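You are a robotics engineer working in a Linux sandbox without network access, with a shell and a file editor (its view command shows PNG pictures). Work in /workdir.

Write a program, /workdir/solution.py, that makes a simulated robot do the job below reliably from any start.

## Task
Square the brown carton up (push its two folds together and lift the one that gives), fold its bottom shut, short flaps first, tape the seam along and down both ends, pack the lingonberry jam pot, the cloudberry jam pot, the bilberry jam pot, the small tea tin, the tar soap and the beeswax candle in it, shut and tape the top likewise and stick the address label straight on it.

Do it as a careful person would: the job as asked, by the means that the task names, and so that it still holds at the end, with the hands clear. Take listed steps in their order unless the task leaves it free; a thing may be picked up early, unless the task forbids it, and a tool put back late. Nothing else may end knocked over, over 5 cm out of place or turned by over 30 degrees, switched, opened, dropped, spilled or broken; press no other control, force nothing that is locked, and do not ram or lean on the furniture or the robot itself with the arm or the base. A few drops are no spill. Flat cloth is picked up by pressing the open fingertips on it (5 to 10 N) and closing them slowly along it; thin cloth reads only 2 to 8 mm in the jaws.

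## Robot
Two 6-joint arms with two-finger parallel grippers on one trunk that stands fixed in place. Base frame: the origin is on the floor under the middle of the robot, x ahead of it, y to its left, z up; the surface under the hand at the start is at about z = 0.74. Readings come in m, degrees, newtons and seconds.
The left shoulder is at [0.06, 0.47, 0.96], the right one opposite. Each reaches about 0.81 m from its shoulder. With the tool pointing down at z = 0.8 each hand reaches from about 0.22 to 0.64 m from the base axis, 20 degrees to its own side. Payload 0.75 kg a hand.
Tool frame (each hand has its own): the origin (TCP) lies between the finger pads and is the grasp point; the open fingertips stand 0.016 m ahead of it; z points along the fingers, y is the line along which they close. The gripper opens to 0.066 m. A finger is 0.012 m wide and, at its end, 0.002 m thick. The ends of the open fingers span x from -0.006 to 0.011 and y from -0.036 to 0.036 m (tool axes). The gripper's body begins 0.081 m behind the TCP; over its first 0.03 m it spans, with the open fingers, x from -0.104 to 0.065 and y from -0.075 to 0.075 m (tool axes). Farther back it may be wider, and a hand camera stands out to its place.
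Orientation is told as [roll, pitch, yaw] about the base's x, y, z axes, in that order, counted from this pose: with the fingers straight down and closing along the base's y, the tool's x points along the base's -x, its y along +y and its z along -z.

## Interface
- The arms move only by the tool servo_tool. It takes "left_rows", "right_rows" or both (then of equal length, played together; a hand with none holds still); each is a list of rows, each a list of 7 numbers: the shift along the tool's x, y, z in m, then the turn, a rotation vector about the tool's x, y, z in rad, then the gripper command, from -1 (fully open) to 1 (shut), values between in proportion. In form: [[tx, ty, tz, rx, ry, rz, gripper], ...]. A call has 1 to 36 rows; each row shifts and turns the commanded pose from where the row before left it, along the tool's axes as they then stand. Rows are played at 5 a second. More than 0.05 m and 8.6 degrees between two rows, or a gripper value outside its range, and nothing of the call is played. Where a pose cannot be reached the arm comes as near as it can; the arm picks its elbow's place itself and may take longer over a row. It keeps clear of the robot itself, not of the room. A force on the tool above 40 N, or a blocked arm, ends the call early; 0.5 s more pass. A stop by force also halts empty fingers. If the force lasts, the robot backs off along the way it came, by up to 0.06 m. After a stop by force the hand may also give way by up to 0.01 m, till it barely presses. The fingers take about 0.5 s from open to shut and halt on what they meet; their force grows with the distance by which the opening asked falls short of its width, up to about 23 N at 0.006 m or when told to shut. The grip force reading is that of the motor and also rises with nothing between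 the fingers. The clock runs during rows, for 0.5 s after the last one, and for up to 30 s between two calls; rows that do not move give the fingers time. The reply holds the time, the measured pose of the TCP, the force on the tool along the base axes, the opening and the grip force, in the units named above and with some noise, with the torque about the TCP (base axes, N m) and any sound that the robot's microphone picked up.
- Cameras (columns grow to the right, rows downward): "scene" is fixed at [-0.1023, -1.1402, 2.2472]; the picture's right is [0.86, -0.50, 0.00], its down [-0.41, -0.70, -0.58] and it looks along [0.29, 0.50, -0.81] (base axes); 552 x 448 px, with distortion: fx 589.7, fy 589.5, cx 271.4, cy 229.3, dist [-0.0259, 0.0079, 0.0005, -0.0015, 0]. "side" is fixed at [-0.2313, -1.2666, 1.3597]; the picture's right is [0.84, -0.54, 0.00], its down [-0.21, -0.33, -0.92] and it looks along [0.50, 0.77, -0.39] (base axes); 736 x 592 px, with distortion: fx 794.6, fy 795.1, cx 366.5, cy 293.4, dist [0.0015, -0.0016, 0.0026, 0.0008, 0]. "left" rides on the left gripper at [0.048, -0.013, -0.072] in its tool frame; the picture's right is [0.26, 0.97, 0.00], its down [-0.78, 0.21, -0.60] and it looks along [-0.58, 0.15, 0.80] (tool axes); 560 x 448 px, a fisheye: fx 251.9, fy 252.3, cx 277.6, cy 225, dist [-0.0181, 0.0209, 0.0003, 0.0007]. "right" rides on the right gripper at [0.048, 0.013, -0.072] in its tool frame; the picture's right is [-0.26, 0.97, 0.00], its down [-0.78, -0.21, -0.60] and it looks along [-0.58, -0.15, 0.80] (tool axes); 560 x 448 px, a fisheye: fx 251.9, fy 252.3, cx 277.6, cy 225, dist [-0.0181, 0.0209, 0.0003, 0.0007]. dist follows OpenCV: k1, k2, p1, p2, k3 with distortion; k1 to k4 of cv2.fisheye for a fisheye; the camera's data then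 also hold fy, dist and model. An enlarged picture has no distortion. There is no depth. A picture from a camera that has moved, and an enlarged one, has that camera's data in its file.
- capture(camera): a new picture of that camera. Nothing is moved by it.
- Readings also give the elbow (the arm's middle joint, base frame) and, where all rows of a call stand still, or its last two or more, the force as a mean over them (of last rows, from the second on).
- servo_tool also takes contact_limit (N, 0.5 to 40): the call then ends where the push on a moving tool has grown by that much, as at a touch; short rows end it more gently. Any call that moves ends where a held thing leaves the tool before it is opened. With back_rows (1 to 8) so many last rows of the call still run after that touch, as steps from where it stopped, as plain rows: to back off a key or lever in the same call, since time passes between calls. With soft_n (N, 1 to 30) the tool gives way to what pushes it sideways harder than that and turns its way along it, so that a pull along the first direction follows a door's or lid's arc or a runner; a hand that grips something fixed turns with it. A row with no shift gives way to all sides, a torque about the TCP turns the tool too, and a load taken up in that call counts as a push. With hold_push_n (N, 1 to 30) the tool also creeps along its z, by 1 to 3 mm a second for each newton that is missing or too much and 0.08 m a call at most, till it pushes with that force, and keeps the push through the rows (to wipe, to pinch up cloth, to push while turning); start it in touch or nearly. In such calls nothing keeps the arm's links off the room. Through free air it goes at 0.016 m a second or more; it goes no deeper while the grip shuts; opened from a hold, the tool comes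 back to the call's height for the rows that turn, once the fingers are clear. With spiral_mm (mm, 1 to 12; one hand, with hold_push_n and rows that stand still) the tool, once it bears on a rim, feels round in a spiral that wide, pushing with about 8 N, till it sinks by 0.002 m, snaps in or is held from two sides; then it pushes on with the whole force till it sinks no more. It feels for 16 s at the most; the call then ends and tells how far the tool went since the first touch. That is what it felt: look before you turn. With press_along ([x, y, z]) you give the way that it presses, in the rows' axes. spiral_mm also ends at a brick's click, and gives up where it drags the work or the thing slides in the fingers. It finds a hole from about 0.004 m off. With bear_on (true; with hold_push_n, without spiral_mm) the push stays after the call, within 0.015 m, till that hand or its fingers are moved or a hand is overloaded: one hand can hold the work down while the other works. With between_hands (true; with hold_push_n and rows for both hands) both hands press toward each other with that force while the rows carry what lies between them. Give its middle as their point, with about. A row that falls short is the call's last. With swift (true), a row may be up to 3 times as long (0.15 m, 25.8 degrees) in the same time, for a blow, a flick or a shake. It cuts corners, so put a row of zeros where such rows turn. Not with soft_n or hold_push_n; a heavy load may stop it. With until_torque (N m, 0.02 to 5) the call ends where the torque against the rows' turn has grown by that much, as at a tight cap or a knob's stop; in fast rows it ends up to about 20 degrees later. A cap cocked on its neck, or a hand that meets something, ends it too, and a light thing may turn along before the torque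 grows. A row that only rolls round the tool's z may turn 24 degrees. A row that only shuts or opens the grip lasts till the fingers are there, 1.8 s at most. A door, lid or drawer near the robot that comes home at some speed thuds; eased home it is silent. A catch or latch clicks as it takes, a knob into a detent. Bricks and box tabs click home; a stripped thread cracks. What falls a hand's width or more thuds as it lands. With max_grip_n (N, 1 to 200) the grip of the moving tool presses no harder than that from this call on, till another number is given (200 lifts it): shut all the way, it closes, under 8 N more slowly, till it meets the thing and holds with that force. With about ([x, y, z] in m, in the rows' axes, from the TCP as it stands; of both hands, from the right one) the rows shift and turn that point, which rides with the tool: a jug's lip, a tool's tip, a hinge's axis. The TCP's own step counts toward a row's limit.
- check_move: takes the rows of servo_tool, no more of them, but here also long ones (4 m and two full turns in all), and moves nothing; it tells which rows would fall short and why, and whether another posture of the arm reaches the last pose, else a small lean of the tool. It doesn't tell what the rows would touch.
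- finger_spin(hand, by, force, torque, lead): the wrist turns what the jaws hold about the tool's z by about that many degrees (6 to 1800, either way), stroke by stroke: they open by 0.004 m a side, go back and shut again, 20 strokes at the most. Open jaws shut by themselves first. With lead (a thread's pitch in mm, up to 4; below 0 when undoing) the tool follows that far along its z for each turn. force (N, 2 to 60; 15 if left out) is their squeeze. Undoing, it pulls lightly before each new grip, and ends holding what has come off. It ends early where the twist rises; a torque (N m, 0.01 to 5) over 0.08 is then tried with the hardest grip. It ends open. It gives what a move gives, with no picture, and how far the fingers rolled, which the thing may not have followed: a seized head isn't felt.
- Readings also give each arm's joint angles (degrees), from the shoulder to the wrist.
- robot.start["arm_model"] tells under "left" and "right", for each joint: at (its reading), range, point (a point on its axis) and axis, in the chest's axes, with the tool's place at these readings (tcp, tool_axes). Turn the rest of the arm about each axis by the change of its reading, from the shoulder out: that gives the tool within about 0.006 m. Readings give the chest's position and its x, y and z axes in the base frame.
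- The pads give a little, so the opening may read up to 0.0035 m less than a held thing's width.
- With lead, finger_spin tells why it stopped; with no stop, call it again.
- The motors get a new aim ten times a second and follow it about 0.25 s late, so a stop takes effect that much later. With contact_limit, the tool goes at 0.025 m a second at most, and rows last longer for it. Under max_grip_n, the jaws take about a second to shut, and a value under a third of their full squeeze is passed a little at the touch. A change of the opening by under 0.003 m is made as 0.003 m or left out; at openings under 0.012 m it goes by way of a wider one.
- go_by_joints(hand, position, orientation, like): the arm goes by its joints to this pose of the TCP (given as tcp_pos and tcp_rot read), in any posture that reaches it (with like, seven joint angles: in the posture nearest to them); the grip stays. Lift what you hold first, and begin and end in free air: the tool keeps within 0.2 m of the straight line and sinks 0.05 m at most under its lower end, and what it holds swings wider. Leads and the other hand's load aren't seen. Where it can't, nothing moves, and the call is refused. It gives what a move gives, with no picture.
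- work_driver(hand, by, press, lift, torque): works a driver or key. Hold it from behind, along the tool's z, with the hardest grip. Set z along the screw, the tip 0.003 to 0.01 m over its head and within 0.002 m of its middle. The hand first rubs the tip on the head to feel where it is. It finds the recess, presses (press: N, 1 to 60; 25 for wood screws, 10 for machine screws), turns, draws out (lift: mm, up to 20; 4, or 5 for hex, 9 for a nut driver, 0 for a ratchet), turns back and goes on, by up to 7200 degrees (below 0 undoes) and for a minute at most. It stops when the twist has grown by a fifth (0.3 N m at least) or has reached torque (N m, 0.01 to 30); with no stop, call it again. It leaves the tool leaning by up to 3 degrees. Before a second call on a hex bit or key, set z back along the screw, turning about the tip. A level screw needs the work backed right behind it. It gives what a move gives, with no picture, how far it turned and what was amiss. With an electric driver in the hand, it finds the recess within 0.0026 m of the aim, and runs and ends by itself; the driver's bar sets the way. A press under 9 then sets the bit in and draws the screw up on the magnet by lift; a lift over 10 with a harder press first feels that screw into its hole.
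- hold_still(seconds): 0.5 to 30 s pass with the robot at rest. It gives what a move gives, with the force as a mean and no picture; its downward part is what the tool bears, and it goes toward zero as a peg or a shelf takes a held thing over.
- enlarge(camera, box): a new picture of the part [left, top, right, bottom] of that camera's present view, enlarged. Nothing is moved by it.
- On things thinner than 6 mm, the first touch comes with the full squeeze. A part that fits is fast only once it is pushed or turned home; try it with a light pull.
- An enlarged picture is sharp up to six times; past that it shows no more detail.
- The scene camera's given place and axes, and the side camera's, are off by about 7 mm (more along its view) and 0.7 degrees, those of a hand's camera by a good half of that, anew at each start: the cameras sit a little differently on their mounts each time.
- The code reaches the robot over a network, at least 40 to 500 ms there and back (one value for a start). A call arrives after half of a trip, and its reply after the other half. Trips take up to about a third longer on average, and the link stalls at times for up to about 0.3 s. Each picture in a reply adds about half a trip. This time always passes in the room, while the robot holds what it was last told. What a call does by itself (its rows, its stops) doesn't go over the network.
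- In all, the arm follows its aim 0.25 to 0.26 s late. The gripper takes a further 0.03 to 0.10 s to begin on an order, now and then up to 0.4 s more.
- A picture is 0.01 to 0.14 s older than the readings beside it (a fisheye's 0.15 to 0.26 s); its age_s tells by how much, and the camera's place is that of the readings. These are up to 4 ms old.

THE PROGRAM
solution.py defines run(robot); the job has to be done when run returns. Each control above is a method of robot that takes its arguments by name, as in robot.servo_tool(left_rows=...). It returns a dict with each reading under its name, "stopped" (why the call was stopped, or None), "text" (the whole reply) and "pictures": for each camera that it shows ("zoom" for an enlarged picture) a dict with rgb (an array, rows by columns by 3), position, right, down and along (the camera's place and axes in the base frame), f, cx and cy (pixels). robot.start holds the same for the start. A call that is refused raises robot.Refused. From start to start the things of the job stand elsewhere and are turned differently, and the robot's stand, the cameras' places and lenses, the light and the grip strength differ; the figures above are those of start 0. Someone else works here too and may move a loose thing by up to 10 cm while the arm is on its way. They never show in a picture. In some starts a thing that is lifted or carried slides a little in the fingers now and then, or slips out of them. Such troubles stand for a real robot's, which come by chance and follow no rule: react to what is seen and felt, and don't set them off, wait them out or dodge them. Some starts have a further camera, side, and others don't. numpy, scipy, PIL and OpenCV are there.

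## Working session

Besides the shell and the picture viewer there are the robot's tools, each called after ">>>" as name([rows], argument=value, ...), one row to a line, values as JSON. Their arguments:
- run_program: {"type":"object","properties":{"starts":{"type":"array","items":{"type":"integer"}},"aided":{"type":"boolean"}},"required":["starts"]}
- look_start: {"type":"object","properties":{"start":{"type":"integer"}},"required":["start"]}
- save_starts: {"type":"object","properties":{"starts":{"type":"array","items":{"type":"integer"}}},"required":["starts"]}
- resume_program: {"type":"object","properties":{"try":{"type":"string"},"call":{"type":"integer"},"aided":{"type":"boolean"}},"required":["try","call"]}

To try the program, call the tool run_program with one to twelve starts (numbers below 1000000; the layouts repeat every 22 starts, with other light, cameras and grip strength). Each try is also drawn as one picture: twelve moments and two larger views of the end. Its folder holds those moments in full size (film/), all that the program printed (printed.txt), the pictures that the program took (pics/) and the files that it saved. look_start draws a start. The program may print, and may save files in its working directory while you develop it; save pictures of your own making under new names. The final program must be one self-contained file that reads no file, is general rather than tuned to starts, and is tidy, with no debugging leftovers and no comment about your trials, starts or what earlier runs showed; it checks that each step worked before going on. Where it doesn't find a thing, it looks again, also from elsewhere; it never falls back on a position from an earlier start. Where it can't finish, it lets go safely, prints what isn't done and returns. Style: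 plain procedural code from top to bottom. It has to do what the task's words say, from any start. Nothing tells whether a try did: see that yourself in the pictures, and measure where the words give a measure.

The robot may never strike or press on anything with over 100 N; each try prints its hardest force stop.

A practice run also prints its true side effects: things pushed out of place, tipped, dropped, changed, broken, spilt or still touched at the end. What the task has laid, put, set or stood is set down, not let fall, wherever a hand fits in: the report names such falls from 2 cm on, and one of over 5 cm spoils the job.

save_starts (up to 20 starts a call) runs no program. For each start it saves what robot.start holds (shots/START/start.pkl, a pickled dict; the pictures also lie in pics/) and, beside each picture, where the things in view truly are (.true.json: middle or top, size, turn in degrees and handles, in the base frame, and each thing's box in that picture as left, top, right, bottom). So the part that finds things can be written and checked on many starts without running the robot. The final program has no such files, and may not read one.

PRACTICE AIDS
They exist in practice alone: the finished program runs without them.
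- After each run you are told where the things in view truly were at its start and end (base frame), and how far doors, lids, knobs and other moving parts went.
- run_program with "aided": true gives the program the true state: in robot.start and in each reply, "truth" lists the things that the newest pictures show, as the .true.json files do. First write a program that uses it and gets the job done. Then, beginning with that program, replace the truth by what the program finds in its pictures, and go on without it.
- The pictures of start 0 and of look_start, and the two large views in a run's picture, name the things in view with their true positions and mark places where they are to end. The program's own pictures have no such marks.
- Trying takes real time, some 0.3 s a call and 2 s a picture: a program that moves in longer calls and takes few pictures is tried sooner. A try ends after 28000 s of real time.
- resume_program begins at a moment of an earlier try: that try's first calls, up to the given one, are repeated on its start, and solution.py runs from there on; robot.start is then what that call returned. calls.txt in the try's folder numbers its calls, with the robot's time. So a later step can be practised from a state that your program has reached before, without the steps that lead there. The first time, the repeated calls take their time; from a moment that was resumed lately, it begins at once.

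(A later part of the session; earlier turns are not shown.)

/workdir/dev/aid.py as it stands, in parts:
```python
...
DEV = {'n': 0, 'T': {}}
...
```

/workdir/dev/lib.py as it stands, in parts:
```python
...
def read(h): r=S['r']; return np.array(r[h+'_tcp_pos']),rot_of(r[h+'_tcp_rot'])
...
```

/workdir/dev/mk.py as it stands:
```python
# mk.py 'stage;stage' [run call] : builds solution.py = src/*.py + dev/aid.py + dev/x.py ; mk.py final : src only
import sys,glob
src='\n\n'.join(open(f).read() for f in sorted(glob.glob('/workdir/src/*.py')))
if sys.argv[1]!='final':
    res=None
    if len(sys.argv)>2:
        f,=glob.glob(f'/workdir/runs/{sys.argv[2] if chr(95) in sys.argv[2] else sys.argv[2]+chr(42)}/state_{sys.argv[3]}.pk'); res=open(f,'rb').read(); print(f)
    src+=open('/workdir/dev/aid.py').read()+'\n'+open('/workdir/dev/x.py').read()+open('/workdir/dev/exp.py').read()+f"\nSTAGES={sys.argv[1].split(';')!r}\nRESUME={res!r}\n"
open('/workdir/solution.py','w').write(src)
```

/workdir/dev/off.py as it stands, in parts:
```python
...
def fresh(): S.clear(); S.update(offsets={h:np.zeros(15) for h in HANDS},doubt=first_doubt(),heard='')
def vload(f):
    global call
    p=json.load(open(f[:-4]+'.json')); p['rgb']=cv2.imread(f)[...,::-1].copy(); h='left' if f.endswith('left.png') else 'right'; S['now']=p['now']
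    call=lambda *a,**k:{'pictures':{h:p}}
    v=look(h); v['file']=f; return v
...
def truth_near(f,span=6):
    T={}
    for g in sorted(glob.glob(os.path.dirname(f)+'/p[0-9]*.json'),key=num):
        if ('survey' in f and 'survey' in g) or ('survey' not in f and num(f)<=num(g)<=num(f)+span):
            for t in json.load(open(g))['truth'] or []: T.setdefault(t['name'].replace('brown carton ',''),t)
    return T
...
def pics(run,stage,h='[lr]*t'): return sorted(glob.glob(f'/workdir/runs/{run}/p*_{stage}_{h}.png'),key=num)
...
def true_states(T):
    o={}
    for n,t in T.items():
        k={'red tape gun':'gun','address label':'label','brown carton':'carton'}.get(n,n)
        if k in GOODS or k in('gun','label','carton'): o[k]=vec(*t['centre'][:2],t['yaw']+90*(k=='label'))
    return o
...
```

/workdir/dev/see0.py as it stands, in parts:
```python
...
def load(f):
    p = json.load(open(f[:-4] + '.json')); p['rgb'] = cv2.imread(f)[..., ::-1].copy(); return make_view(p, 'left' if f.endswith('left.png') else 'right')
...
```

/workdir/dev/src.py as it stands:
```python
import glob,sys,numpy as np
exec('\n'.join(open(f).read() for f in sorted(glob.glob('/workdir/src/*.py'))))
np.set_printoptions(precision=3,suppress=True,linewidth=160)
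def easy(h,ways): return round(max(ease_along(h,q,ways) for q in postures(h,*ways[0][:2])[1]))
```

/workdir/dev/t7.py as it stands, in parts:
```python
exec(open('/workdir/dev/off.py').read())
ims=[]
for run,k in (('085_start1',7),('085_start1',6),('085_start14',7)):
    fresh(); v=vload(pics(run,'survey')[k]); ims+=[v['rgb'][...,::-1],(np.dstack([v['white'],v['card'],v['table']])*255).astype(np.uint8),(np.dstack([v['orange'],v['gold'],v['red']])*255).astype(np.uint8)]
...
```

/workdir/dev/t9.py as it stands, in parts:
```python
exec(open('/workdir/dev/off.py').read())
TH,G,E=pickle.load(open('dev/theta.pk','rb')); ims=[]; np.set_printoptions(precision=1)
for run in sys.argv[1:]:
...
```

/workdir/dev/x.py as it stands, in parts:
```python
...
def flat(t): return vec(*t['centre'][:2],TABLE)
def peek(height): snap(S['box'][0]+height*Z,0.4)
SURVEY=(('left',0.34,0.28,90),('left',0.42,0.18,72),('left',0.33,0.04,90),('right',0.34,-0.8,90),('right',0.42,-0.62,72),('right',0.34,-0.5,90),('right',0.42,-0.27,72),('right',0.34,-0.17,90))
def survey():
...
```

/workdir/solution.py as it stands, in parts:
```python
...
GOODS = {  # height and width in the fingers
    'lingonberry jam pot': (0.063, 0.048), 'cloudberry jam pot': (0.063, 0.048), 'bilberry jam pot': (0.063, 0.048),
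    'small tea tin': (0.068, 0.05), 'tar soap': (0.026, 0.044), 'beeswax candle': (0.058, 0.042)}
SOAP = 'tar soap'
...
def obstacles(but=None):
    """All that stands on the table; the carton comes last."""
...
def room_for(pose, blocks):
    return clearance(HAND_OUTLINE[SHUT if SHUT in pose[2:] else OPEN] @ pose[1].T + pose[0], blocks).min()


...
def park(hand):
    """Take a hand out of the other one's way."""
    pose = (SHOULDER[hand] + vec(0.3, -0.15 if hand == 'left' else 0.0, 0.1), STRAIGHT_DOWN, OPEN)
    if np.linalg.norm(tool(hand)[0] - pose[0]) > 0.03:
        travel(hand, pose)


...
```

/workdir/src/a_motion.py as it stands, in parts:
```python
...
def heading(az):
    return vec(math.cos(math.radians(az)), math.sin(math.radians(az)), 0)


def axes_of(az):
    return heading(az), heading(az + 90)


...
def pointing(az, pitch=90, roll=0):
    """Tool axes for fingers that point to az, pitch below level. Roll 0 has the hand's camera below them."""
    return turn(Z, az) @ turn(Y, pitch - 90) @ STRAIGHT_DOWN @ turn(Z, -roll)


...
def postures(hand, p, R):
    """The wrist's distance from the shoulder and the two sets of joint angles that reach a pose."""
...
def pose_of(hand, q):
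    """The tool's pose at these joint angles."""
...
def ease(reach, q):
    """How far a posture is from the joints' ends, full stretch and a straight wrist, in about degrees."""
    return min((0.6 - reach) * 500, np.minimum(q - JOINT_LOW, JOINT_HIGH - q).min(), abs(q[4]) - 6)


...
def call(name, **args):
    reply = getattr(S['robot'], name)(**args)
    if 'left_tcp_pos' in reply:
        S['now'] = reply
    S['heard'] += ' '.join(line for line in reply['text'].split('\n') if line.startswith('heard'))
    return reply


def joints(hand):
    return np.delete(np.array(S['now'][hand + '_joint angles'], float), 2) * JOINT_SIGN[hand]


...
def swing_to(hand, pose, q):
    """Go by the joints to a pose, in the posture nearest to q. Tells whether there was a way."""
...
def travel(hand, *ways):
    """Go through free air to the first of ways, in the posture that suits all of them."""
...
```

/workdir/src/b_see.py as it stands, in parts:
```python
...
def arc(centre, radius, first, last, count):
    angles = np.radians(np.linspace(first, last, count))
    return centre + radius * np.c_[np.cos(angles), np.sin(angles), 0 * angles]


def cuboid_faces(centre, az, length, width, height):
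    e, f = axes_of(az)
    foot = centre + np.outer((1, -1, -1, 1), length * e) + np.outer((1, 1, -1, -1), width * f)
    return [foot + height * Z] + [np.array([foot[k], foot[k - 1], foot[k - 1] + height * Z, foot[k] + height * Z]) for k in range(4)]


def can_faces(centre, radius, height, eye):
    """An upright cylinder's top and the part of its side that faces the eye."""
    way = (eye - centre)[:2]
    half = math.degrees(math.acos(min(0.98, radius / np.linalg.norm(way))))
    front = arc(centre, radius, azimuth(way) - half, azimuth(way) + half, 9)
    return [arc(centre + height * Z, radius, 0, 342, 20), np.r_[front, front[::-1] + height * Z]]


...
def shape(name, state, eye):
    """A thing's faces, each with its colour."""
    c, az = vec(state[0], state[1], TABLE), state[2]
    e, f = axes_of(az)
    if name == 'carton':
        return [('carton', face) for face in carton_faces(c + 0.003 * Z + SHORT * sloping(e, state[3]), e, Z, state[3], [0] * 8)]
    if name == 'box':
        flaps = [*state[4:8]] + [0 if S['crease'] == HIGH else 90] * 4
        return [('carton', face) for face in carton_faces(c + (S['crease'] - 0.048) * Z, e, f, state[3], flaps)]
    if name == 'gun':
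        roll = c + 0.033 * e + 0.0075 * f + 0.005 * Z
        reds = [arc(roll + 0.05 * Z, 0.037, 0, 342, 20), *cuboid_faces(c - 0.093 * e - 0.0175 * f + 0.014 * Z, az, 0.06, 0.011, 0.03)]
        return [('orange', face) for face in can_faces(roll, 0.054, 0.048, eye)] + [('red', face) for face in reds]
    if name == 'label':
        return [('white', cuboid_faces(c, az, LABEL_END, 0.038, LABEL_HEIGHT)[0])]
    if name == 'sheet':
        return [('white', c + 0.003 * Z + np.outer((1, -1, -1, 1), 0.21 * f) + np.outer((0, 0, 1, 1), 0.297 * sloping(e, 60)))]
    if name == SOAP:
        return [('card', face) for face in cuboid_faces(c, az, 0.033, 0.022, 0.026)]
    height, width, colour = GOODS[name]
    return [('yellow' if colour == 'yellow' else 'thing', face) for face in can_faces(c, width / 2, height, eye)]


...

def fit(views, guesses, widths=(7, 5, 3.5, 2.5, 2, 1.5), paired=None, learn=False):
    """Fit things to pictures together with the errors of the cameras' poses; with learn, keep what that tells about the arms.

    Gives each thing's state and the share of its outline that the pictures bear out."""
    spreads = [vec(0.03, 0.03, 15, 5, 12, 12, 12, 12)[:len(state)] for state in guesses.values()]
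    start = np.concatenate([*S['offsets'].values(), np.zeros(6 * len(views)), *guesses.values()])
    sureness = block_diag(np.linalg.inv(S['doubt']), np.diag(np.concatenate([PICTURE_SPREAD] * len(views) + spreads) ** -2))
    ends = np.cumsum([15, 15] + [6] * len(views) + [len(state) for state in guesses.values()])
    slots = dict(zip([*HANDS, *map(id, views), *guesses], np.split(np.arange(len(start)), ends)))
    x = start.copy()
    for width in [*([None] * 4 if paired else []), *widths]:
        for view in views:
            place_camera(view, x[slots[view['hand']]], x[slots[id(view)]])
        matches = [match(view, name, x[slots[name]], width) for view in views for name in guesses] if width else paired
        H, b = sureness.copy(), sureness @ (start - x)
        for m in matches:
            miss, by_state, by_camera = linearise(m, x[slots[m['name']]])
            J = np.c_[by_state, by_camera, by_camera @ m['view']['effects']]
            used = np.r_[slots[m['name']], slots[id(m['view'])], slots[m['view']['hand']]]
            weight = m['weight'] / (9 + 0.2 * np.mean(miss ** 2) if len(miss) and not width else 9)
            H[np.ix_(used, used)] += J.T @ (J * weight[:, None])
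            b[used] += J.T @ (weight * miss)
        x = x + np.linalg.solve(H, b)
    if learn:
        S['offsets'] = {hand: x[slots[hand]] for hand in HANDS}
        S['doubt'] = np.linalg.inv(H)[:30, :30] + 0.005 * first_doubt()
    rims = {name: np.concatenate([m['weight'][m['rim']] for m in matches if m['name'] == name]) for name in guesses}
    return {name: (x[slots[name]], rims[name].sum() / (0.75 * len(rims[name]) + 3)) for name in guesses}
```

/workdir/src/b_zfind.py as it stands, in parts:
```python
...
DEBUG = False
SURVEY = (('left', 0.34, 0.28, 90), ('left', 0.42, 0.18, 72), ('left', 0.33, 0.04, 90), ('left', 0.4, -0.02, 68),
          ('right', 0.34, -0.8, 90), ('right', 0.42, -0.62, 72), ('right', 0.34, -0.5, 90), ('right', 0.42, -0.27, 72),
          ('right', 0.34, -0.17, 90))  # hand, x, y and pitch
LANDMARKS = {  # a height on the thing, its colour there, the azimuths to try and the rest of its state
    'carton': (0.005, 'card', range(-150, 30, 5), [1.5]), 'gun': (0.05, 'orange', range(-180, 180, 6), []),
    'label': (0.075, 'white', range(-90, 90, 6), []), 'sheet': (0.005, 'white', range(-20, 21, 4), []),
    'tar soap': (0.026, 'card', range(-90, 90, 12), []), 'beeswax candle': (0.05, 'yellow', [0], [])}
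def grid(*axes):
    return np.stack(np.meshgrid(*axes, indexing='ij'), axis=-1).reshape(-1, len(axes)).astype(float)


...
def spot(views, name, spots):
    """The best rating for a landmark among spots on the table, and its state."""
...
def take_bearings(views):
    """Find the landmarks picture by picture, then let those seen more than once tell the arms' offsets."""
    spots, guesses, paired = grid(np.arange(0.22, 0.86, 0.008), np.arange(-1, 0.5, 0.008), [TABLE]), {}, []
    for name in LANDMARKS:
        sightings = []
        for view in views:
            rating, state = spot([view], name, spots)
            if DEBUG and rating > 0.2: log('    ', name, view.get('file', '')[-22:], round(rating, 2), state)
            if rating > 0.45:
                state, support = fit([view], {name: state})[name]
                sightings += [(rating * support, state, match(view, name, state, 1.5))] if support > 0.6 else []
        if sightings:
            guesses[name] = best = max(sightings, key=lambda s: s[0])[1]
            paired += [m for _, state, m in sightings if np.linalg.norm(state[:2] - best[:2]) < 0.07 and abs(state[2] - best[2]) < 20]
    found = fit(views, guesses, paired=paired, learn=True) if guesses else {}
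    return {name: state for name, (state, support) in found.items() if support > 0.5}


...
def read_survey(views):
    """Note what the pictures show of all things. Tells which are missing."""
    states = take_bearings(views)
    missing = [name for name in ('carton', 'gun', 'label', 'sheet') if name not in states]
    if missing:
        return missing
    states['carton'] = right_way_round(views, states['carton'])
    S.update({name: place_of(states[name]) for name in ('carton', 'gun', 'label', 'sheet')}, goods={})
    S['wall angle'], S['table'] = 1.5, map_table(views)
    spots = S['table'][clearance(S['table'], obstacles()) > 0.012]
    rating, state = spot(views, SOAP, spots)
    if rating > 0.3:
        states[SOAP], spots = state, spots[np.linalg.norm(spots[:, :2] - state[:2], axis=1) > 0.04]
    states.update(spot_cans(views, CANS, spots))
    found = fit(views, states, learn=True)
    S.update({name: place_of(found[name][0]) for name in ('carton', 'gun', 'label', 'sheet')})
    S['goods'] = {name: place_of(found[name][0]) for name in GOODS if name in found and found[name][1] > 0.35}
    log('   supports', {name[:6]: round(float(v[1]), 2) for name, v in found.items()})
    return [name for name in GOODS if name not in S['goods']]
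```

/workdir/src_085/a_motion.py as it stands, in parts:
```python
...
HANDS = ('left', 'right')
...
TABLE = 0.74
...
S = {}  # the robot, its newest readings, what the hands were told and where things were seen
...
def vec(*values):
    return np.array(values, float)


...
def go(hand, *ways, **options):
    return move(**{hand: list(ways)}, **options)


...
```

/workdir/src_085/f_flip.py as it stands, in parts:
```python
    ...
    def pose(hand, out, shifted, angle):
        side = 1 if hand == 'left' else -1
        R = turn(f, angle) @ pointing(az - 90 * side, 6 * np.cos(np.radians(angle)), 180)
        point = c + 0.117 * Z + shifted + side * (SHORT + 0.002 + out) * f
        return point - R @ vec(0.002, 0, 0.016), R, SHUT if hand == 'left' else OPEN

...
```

View /workdir/v/a.png

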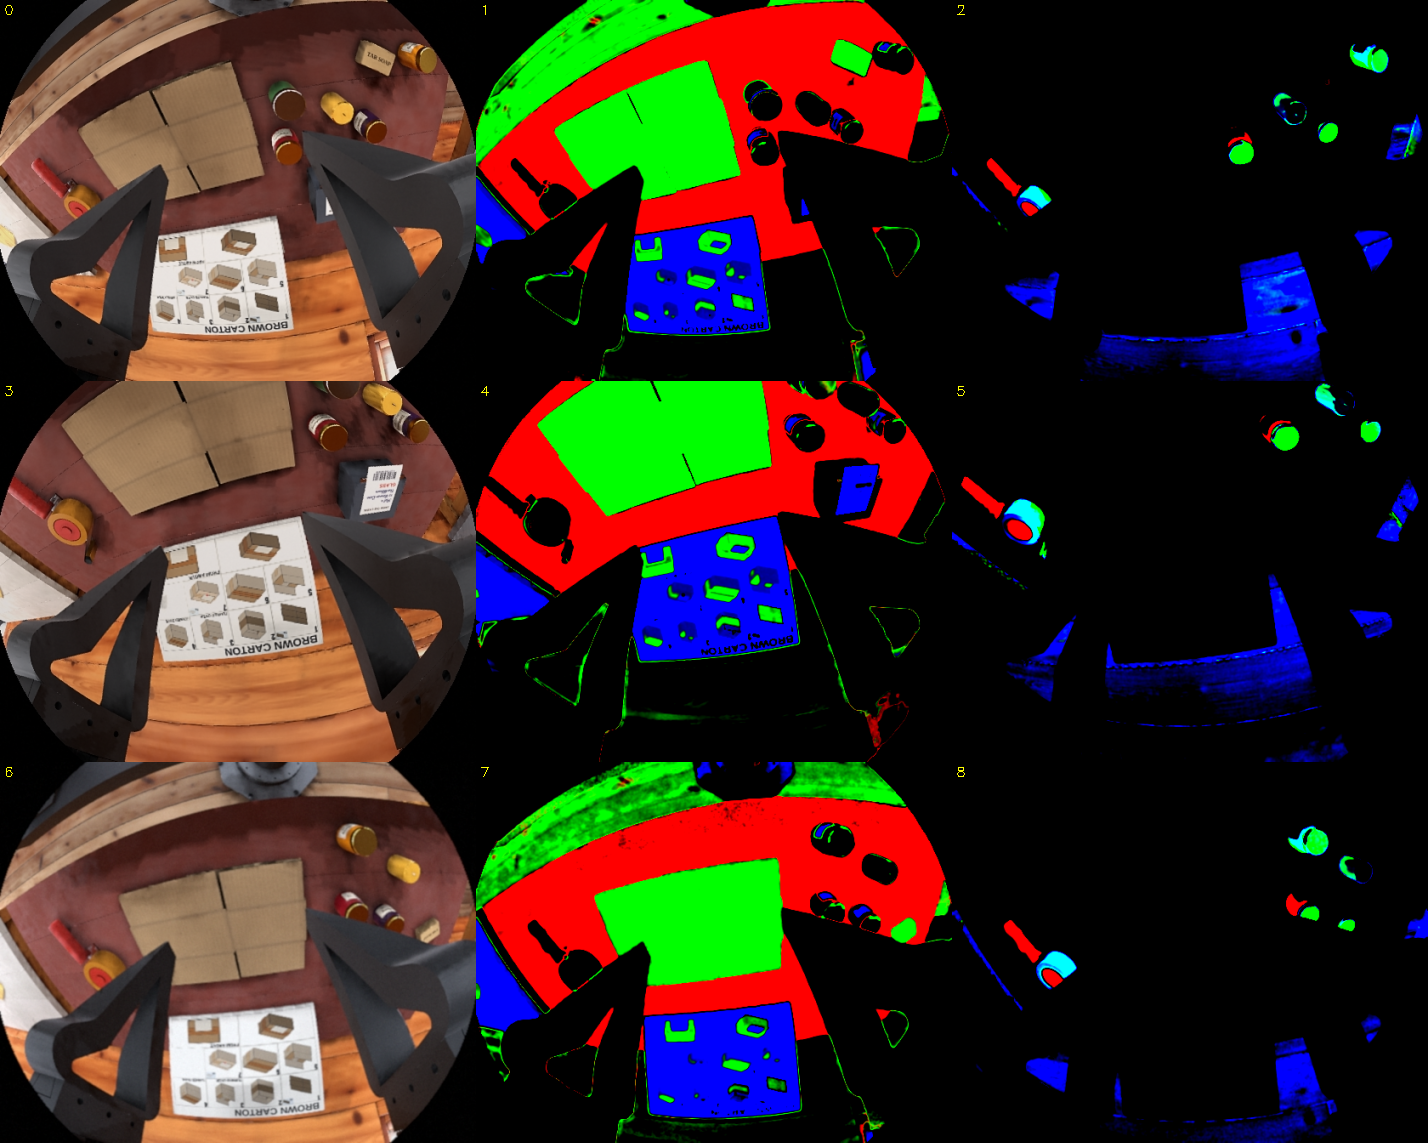

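```bash
cd /workdir; cat > dev/dims.py <<'E'
exec(open('/workdir/dev/off.py').read())
src=open('/workdir/src/b_see.py').read(); a=src.index('def fit(')
exec(src[a:].replace("spreads = [vec(0.03, 0.03, 15, 5, 12, 12, 12, 12)[:len(state)] for state in guesses.values()]","spreads = [np.r_[0.0006,0.0006,0.3,[0.3 if n=='carton' else .004]*(len(s)-3)] for n,s in guesses.items()]"))
_shape=shape
def shape(name,state,eye):
    c,az=vec(state[0],state[1],TABLE),state[2]; e,f=axes_of(az); d=state[3:]
    if name=='gun':
        roll=c+(.033+d[0])*e+(.0075+d[1])*f+(.005+d[2])*Z
        reds=[arc(roll+(.05+d[3]-d[2])*Z,.037+d[4],0,342,20),*cuboid_faces(c+(-.093+d[5])*e+(-.0175+d[6])*f+(.014+d[7])*Z,az,.06+d[8],.011+d[9],.03+d[10]-d[7])]
        return [('orange',x) for x in can_faces(roll,.054+d[11],.048+d[12]-d[2],eye)]+[('red',x) for x in reds]
    if name in CANS:
        h,w,col=GOODS[name]; return [('yellow' if col=='yellow' else 'thing',x) for x in can_faces(c,w/2+d[0],h+d[1],eye)]
    if name==SOAP: return [('card',x) for x in cuboid_faces(c,az,.033+d[0],.022+d[1],.026+d[2])]
    return _shape(name,state,eye)
TH,G,E=pickle.load(open('dev/theta.pk','rb')); out={}
for run in ('085_start14','085_start8','084_start11','085_start1','085_start20','084_start9','084_start13'):
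    fresh()
    for h in HANDS: t=TH[(run.split('_')[1],h)]; S['offsets'][h]=np.r_[t[:6],t[12:15]/1000,t[9:12]/1000,np.radians(t[6:9])]
    V=[vload(f) for f in pics(run,'survey')]; st=true_states(truth_near(V[0]['file']))
    st={n:np.r_[s,[1.5] if n=='carton' else [0]*(13 if n=='gun' else 3 if n==SOAP else 2 if n in CANS else 0)] for n,s in st.items()}
    r=fit(V,st,learn=True)
    for n in r: out.setdefault(n,[]).append(r[n][0][3:])
    print(run,[(S['offsets'][h][6:9]*1000).round(1) for h in HANDS])
np.set_printoptions(precision=1)
for n,o in out.items(): print(n,np.mean(o,0)*1000,np.std(o,0)*1000)
E
python3 dev/dims.py; python3 - <<'E'
import pickle
for s in (14,11,8,1,20,9,13): d=pickle.load(open(f'/workdir/shots/{s}/start.pkl','rb')); print(s,d['chest position'],d['chest axes'],d['arm_model']['right']['point'][1])
E
```

```text
085_start14 [array([ 2.5, -0.5,  1.2]), array([ 6.5, -2.2,  0.1])]
085_start8 [array([-0.9,  0.6, -0.4]), array([-1.8, -3.9,  3.3])]
084_start11 [array([-0.1, -2.8,  1.2]), array([ 6.9, -0.2, -1.8])]
085_start1 [array([-0.5,  1.2, -0.4]), array([-3.1, -1.4,  0.4])]
085_start20 [array([-1.7,  1.5,  0.4]), array([-8.1,  1.6,  4.4])]
084_start9 [array([-2.2,  0.6,  0.2]), array([ 1.5, -0.3,  3.7])]
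084_start13 [array([1.1, 0. , 1.1]), array([-0.2, -1.3,  2.2])]
carton [1839.8] [93.]
lingonberry jam pot [-0.9 -3.6] [0.7 1. ]
cloudberry jam pot [ 0.1 -2.8] [0.4 0.9]
bilberry jam pot [-1.2 -3.4] [0.6 0.6]
small tea tin [-0.2 -1.7] [0.5 1.3]
tar soap [ 0.3  0.5 -1. ] [0.2 0.4 1.1]
beeswax candle [0.9 0.1] [0.3 0.7]
label [] []
gun [ 1.9 -1.3 -1.4 -3.6 -1.2  4.5 -3.2 -0.8  3.2 -0.5 -3.3  1.2 -1.6] [2.3 1.4 0.5 0.6 0.1 1.7 1.8 0.8 0.6 0.2 0.8 0.5 0.5]
14 [0.0, 0.0001, 0.9601] [[1.0, -0.0004, 0.0], [0.0004, 1.0, 0.0], [0.0, 0.0, 1.0]] [0.06, -0.47, 0.0]
11 [-0.0002, -0.0001, 0.9599] [[1.0, 0.0, 0.0], [0.0, 1.0, 0.0], [0.0, 0.0, 1.0]] [0.06, -0.47, 0.0]
8 [0.0, -0.0001, 0.9599] [[1.0, 0.0, 0.0], [0.0, 1.0, 0.0], [0.0, 0.0, 1.0]] [0.06, -0.47, 0.0]
1 [-0.0002, -0.0001, 0.96] [[1.0, -0.0004, 0.0], [0.0004, 1.0, 0.0], [0.0, 0.0, 1.0]] [0.06, -0.47, 0.0]
20 [0.0, 0.0001, 0.96] [[1.0, -0.0004, 0.0], [0.0004, 1.0, 0.0], [0.0, 0.0, 1.0]] [0.06, -0.47, 0.0]
9 [-0.0, 0.0001, 0.9598] [[1.0, -0.0004, 0.0], [0.0004, 1.0, 0.0], [0.0, 0.0, 1.0]] [0.06, -0.47, 0.0]
13 [0.0, 0.0001, 0.96] [[1.0, 0.0, 0.0], [0.0, 1.0, 0.0], [0.0, 0.0, 1.0]] [0.06, -0.47, 0.0]
```

```bash
cd /workdir; python3 - <<'E'
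p='/workdir/src/b_see.py'; s=open(p).read()
s=s.replace('''        roll = c + 0.033 * e + 0.0075 * f + 0.005 * Z
        reds = [arc(roll + 0.05 * Z, 0.037, 0, 342, 20), *cuboid_faces(c - 0.093 * e - 0.0175 * f + 0.014 * Z, az, 0.06, 0.011, 0.03)]
        return [('orange', face) for face in can_faces(roll, 0.054, 0.048, eye)]''','''        roll = c + 0.034 * e + 0.0075 * f + 0.004 * Z
        reds = [arc(roll + 0.048 * Z, 0.036, 0, 342, 20), *cuboid_faces(c - 0.09 * e - 0.018 * f + 0.013 * Z, az, 0.063, 0.0105, 0.029)]
        return [('orange', face) for face in can_faces(roll, 0.055, 0.048, eye)]''')
s=s.replace("can_faces(c, width / 2, height, eye)]","can_faces(c, width / 2, height - 0.002, eye)]")
open(p,'w').write(s)
p='/workdir/src/b_zfind.py'; s=open(p).read()
a=s.index("SURVEY = ("); b=s.index("LANDMARKS")
s=s[:a]+'''SURVEY = {  # x, y, azimuth and pitch of the hands for a first look round
    'left': ((0.34, 0.28, 0, 90), (0.42, 0.18, 0, 72), (0.33, 0.04, 0, 90), (0.44, 0.2, -90, 55), (0.4, 0.0, -70, 60)),
    'right': ((0.34, -0.8, 0, 90), (0.42, -0.62, 0, 72), (0.34, -0.5, 0, 90), (0.42, -0.45, -90, 65), (0.45, -0.38, 0, 55),
              (0.42, -0.27, 0, 72), (0.34, -0.17, 0, 90), (0.42, -0.25, 80, 55))}
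'''+s[b:]
s=s.replace('''    for name in LANDMARKS:
        sightings''','''    for name in ('carton', 'gun', 'label', 'beeswax candle'):
        sightings''')
s=s.replace('''    missing = [name for name in ('carton', 'gun', 'label', 'sheet') if name not in states]
''','''    rating, sheet = spot(views, 'sheet', grid(np.arange(0.5, 0.9, 0.008), np.arange(-0.8, 0.1, 0.008), [TABLE]))
    states.update({'sheet': sheet} if rating > 0.3 else {})
    missing = [name for name in ('carton', 'gun', 'label', 'sheet') if name not in states]
''')
open(p,'w').write(s)
E
cp dev/x.py dev/x_truth.py
cat > dev/exp.py <<'E'

def calib():
    S.update({'goods':{},'gun':(vec(5,5,0),0),'label':(vec(5,5,0),0),'sheet':(vec(5,5,0),0),'carton':(vec(5,5,0),0),'wall angle':2})
    DEV['stage']='survey'
    for h in HANDS:
        for x,y,az,pitch in SURVEY_NEW[h]: travel(h,(vec(x,y,1.05),pointing(az,pitch))); call('capture',camera=h)
        park(h)
    DEV['stage']='calib'; T=DEV['T']; rng=np.random.default_rng(1)
    S['goods']={n:(flat(T[n]),T[n]['yaw']) for n in GOODS}; S['gun']=(flat(T['red tape gun']),T['red tape gun']['yaw']); S['label']=(flat(T['address label']),T['address label']['yaw']+90)
    S['carton']=(flat(T['brown carton']),T['brown carton']['yaw']); S['sheet']=(vec(0.63,S['label'][0][1]-.32,TABLE),0.)
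    m=S['carton'][0]+0.075*heading(S['carton'][1])
    for h in HANDS:
        n=0
        while n<32:
            target=m+rng.normal(0,.04,3)*(1,1,0)+(rng.uniform(0,.3) if h=='left' else rng.uniform(-.1,.2))*Y
            R=pointing(rng.uniform(-180,180),rng.uniform(20,90),rng.choice([0,0,90,-90,180])); pose=(target-rng.uniform(.2,.36)*R[:,2],R)
            reach,qs=postures(h,*pose); q=qs[rng.integers(2)]
            if ease(reach,q)<8 or pose[0][2]<.88 or room_for(pose,obstacles())<.05 or abs(q[0])>80 or (h=='right' and pose[0][1]>0.05) or pose[0][0]<.25: continue
            if min(room_for(pose_of(h,joints(h)+s*(q-joints(h))),obstacles()) for s in np.linspace(.1,.9,9))<.04: continue
            if swing_to(h,pose,q): go(h,pose,rest=2); call('capture',camera=h); n+=1
        park(h)
E
sed -i 's/^SURVEY=(/SURVEY_NEW=SURVEY\nSURVEY=(/' dev/x.py; python3 dev/mk.py calib; python3 - <<'E'
exec(open('/workdir/dev/src.py').read())
for h in HANDS: print([easy(h,[(vec(x,y,1.05),pointing(a,p))]) for x,y,a,p in SURVEY[h]])
E
```

```text
[35, 45, 8, 49, 24]
[29, 53, 35, 30, 41, 51, 31, 55]
```

>>> run_program(starts=[11,20,1], aided=true)

```text
start 11: the program ran to its end; ended at 332 s after 222 calls; force stops 0; side effects: none; picture: runs/086_start11/film.png
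truly, at the start (base frame, m): brown carton middle [0.463, -0.125, 0.742], turned -96.0 degrees; lingonberry jam pot middle [0.582, 0.04, 0.771], turned -177.0 degrees; brown carton inside top [0.422, -0.121, 0.818], turned -96.0 degrees; cloudberry jam pot middle [0.36, 0.078, 0.771], turned 178.0 degrees; bilberry jam pot middle [0.352, 0.171, 0.771], turned 70.0 degrees; small tea tin middle [0.45, 0.185, 0.774], turned -1.0 degrees; tar soap middle [0.494, 0.282, 0.753], turned -86.0 degrees; beeswax candle middle [0.452, 0.042, 0.769], turned -46.0 degrees; address label middle [0.625, 0.159, 0.815], turned -93.0 degrees; brown carton left bottom flap middle [0.384, -0.087, 0.748], turned to 0.0 degrees (shut 90.0, open 0.0); brown carton front bottom flap middle [0.378, -0.117, 0.742], turned to 0.0 degrees (shut 90.0, open 0.0); brown carton left wall middle [0.466, -0.095, 0.748], turned to 2.0 degrees (shut 90.0, open 0.0); brown carton back bottom flap middle [0.363, -0.266, 0.751], turned to 0.0 degrees (shut 90.0, open 0.0); brown carton right bottom flap middle [0.364, -0.296, 0.744], turned to -0.0 degrees (shut 90.0, open 0.0); brown carton back wall middle [0.449, -0.274, 0.751], turned to 178.0 degrees (shut 90.0, open 0.0); brown carton right wall middle [0.446, -0.304, 0.744], turned to 2.0 degrees (shut 90.0, open 0.0)
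truly, at the end (base frame, m): brown carton middle [0.463, -0.125, 0.742], turned -96.0 degrees; lingonberry jam pot middle [0.582, 0.04, 0.771], turned -177.0 degrees; brown carton inside top [0.422, -0.121, 0.818], turned -96.0 degrees; cloudberry jam pot middle [0.36, 0.078, 0.771], turned 178.0 degrees; bilberry jam pot middle [0.352, 0.171, 0.771], turned 70.0 degrees; small tea tin middle [0.45, 0.185, 0.774], turned -1.0 degrees; tar soap middle [0.494, 0.282, 0.753], turned -86.0 degrees; beeswax candle middle [0.452, 0.042, 0.769], turned -46.0 degrees; address label middle [0.625, 0.159, 0.815], turned -93.0 degrees; red tape gun middle [0.505, -0.51, 0.769], turned -11.0 degrees; brown carton right bottom flap middle [0.364, -0.296, 0.744], turned to -0.0 degrees (shut 90.0, open 0.0); brown carton right wall middle [0.446, -0.304, 0.744], turned to 2.0 degrees (shut 90.0, open 0.0); brown carton back bottom flap middle [0.363, -0.266, 0.751], turned to 0.0 degrees (shut 90.0, open 0.0); brown carton back wall middle [0.449, -0.274, 0.751], turned to 178.0 degrees (shut 90.0, open 0.0); brown carton right top flap middle [0.528, -0.312, 0.744], turned to -0.0 degrees (shut 90.0, open 0.0); brown carton back top flap middle [0.535, -0.283, 0.751], turned to 0.0 degrees (shut 90.0, open 0.0)
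truly, parts that move: brown carton left bottom flap turns from 90 (shut) to 0 (open) degrees: 0 at the start, 0 to 0 on the way, 0 at the end; brown carton front bottom flap turns from 90 (shut) to 0 (open) degrees: 0 at the start, 0 to 0 on the way, 0 at the end; brown carton left wall turns from 90 (shut) to 0 (open) degrees: 2 at the start, 2 to 2 on the way, 2 at the end; brown carton back bottom flap turns from 90 (shut) to 0 (open) degrees: 0 at the start, 0 to 0 on the way, 0 at the end; brown carton right bottom flap turns from 90 (shut) to 0 (open) degrees: -0 at the start, -0 to -0 on the way, -0 at the end; brown carton back wall turns from 90 (shut) to 0 (open) degrees: 178 at the start, 178 to 178 on the way, 178 at the end; brown carton right wall turns from 90 (shut) to 0 (open) degrees: 2 at the start, 2 to 2 on the way, 2 at the end; brown carton right top flap turns from 90 (shut) to 0 (open) degrees: -0 at the start, -0 to -0 on the way, -0 at the end

start 20: the program ran to its end; ended at 336 s after 223 calls; force stops 0; side effects: none; picture: runs/086_start20/film.png
truly, at the start (base frame, m): brown carton middle [0.413, -0.228, 0.742], turned -119.0 degrees; lingonberry jam pot middle [0.332, 0.113, 0.771], turned 7.0 degrees; brown carton inside top [0.377, -0.208, 0.818], turned -119.0 degrees; cloudberry jam pot middle [0.425, 0.057, 0.771], turned -114.0 degrees; bilberry jam pot middle [0.546, 0.125, 0.771], turned 156.0 degrees; small tea tin middle [0.304, 0.026, 0.774], turned -72.0 degrees; tar soap middle [0.426, 0.151, 0.753], turned 68.0 degrees; beeswax candle middle [0.438, -0.053, 0.769], turned -155.0 degrees; address label middle [0.558, -0.015, 0.815], turned -73.0 degrees; brown carton left top flap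 middle [0.5, -0.242, 0.748], turned to 0.0 degrees (shut 90.0, open 0.0); brown carton front top flap middle [0.489, -0.27, 0.742], turned to 0.0 degrees (shut 90.0, open 0.0); brown carton left wall middle [0.428, -0.202, 0.748], turned to 2.0 degrees (shut 90.0, open 0.0); brown carton back top flap middle [0.416, -0.401, 0.751], turned to 0.0 degrees (shut 90.0, open 0.0); brown carton back wall middle [0.34, -0.359, 0.751], turned to 178.0 degrees (shut 90.0, open 0.0); brown carton left bottom flap middle [0.356, -0.162, 0.748], turned to 0.0 degrees (shut 90.0, open 0.0); brown carton front bottom flap middle [0.338, -0.186, 0.742], turned to 0.0 degrees (shut 90.0, open 0.0)
truly, at the end (base frame, m): brown carton middle [0.413, -0.228, 0.742], turned -119.0 degrees; lingonberry jam pot middle [0.332, 0.113, 0.771], turned 7.0 degrees; brown carton inside top [0.377, -0.208, 0.818], turned -119.0 degrees; cloudberry jam pot middle [0.425, 0.057, 0.771], turned -114.0 degrees; bilberry jam pot middle [0.546, 0.125, 0.771], turned 156.0 degrees; small tea tin middle [0.304, 0.026, 0.774], turned -72.0 degrees; tar soap middle [0.426, 0.151, 0.753], turned 68.0 degrees; beeswax candle middle [0.438, -0.053, 0.769], turned -155.0 degrees; address label middle [0.558, -0.015, 0.815], turned -73.0 degrees; brown carton right top flap middle [0.398, -0.426, 0.744], turned to -0.0 degrees (shut 90.0, open 0.0); brown carton back top flap middle [0.416, -0.401, 0.751], turned to 0.0 degrees (shut 90.0, open 0.0); brown carton right wall middle [0.326, -0.386, 0.744], turned to 2.0 degrees (shut 90.0, open 0.0); brown carton back wall middle [0.34, -0.359, 0.751], turned to 178.0 degrees (shut 90.0, open 0.0); red tape gun middle [0.474, -0.634, 0.769], turned 29.0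 degrees; brown carton right bottom flap middle [0.254, -0.345, 0.744], turned to -0.0 degrees (shut 90.0, open 0.0); brown carton back bottom flap middle [0.265, -0.317, 0.751], turned to 0.0 degrees (shut 90.0, open 0.0)
truly, parts that move: brown carton left top flap turns from 90 (shut) to 0 (open) degrees: 0 at the start, 0 to 0 on the way, 0 at the end; brown carton front top flap turns from 90 (shut) to 0 (open) degrees: 0 at the start, 0 to 0 on the way, 0 at the end; brown carton left wall turns from 90 (shut) to 0 (open) degrees: 2 at the start, 2 to 2 on the way, 2 at the end; brown carton back top flap turns from 90 (shut) to 0 (open) degrees: 0 at the start, 0 to 0 on the way, 0 at the end; brown carton back wall turns from 90 (shut) to 0 (open) degrees: 178 at the start, 178 to 178 on the way, 178 at the end; brown carton left bottom flap turns from 90 (shut) to 0 (open) degrees: 0 at the start, 0 to 0 on the way, 0 at the end; brown carton front bottom flap turns from 90 (shut) to 0 (open) degrees: 0 at the start, 0 to 0 on the way, 0 at the end; brown carton right top flap turns from 90 (shut) to 0 (open) degrees: -0 at the start, -0 to -0 on the way, -0 at the end

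start 1: the program ran to its end; ended at 350 s after 222 calls; force stops 0; side effects: none; picture: runs/086_start1/film.png
truly, at the start (base frame, m): brown carton middle [0.45, -0.275, 0.742], turned -90.0 degrees; lingonberry jam pot middle [0.496, -0.118, 0.771], turned -61.0 degrees; brown carton inside top [0.408, -0.275, 0.818], turned -90.0 degrees; cloudberry jam pot middle [0.36, 0.163, 0.771], turned -85.0 degrees; bilberry jam pot middle [0.488, 0.052, 0.771], turned -6.0 degrees; small tea tin middle [0.408, -0.104, 0.774], turned 112.0 degrees; tar soap middle [0.363, 0.079, 0.753], turned 65.0 degrees; beeswax candle middle [0.442, -0.015, 0.769], turned 81.0 degrees; address label middle [0.605, -0.02, 0.815], turned -90.0 degrees; brown carton front bottom flap middle [0.364, -0.275, 0.742], turned to 0.0 degrees (shut 90.0, open 0.0); brown carton left bottom flap middle [0.367, -0.245, 0.748], turned to 0.0 degrees (shut 90.0, open 0.0); brown carton back bottom flap middle [0.363, -0.425, 0.751], turned to 0.0 degrees (shut 90.0, open 0.0); brown carton left wall middle [0.45, -0.245, 0.748], turned to 2.0 degrees (shut 90.0, open 0.0); brown carton back wall middle [0.45, -0.425, 0.751], turned to 178.0 degrees (shut 90.0, open 0.0); brown carton right bottom flap middle [0.367, -0.455, 0.744], turned to -0.0 degrees (shut 90.0, open 0.0); brown carton right wall middle [0.45, -0.455, 0.744], turned to 2.0 degrees (shut 90.0, open 0.0)
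truly, at the end (base frame, m): brown carton middle [0.45, -0.275, 0.742], turned -90.0 degrees; lingonberry jam pot middle [0.496, -0.118, 0.771], turned -61.0 degrees; brown carton inside top [0.408, -0.275, 0.818], turned -90.0 degrees; cloudberry jam pot middle [0.36, 0.163, 0.771], turned -85.0 degrees; bilberry jam pot middle [0.488, 0.052, 0.771], turned -6.0 degrees; small tea tin middle [0.408, -0.104, 0.774], turned 112.0 degrees; tar soap middle [0.363, 0.079, 0.753], turned 65.0 degrees; beeswax candle middle [0.442, -0.015, 0.769], turned 81.0 degrees; address label middle [0.605, -0.02, 0.815], turned -90.0 degrees; brown carton back bottom flap middle [0.363, -0.425, 0.751], turned to 0.0 degrees (shut 90.0, open 0.0); brown carton right bottom flap middle [0.367, -0.455, 0.744], turned to -0.0 degrees (shut 90.0, open 0.0); brown carton back wall middle [0.45, -0.425, 0.751], turned to 178.0 degrees (shut 90.0, open 0.0); brown carton right wall middle [0.45, -0.455, 0.744], turned to 2.0 degrees (shut 90.0, open 0.0); brown carton back top flap middle [0.536, -0.425, 0.751], turned to 0.0 degrees (shut 90.0, open 0.0); brown carton right top flap middle [0.532, -0.455, 0.744], turned to -0.0 degrees (shut 90.0, open 0.0); brown carton front bottom flap middle [0.364, -0.275, 0.742], turned to 0.0 degrees (shut 90.0, open 0.0)
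truly, parts that move: brown carton front bottom flap turns from 90 (shut) to 0 (open) degrees: 0 at the start, 0 to 0 on the way, 0 at the end; brown carton left bottom flap turns from 90 (shut) to 0 (open) degrees: 0 at the start, 0 to 0 on the way, 0 at the end; brown carton back bottom flap turns from 90 (shut) to 0 (open) degrees: 0 at the start, 0 to 0 on the way, 0 at the end; brown carton left wall turns from 90 (shut) to 0 (open) degrees: 2 at the start, 2 to 2 on the way, 2 at the end; brown carton back wall turns from 90 (shut) to 0 (open) degrees: 178 at the start, 178 to 178 on the way, 178 at the end; brown carton right bottom flap turns from 90 (shut) to 0 (open) degrees: -0 at the start, -0 to -0 on the way, -0 at the end; brown carton right wall turns from 90 (shut) to 0 (open) degrees: 2 at the start, 2 to 2 on the way, 2 at the end; brown carton right top flap turns from 90 (shut) to 0 (open) degrees: -0 at the start, -0 to -0 on the way, -0 at the end
```

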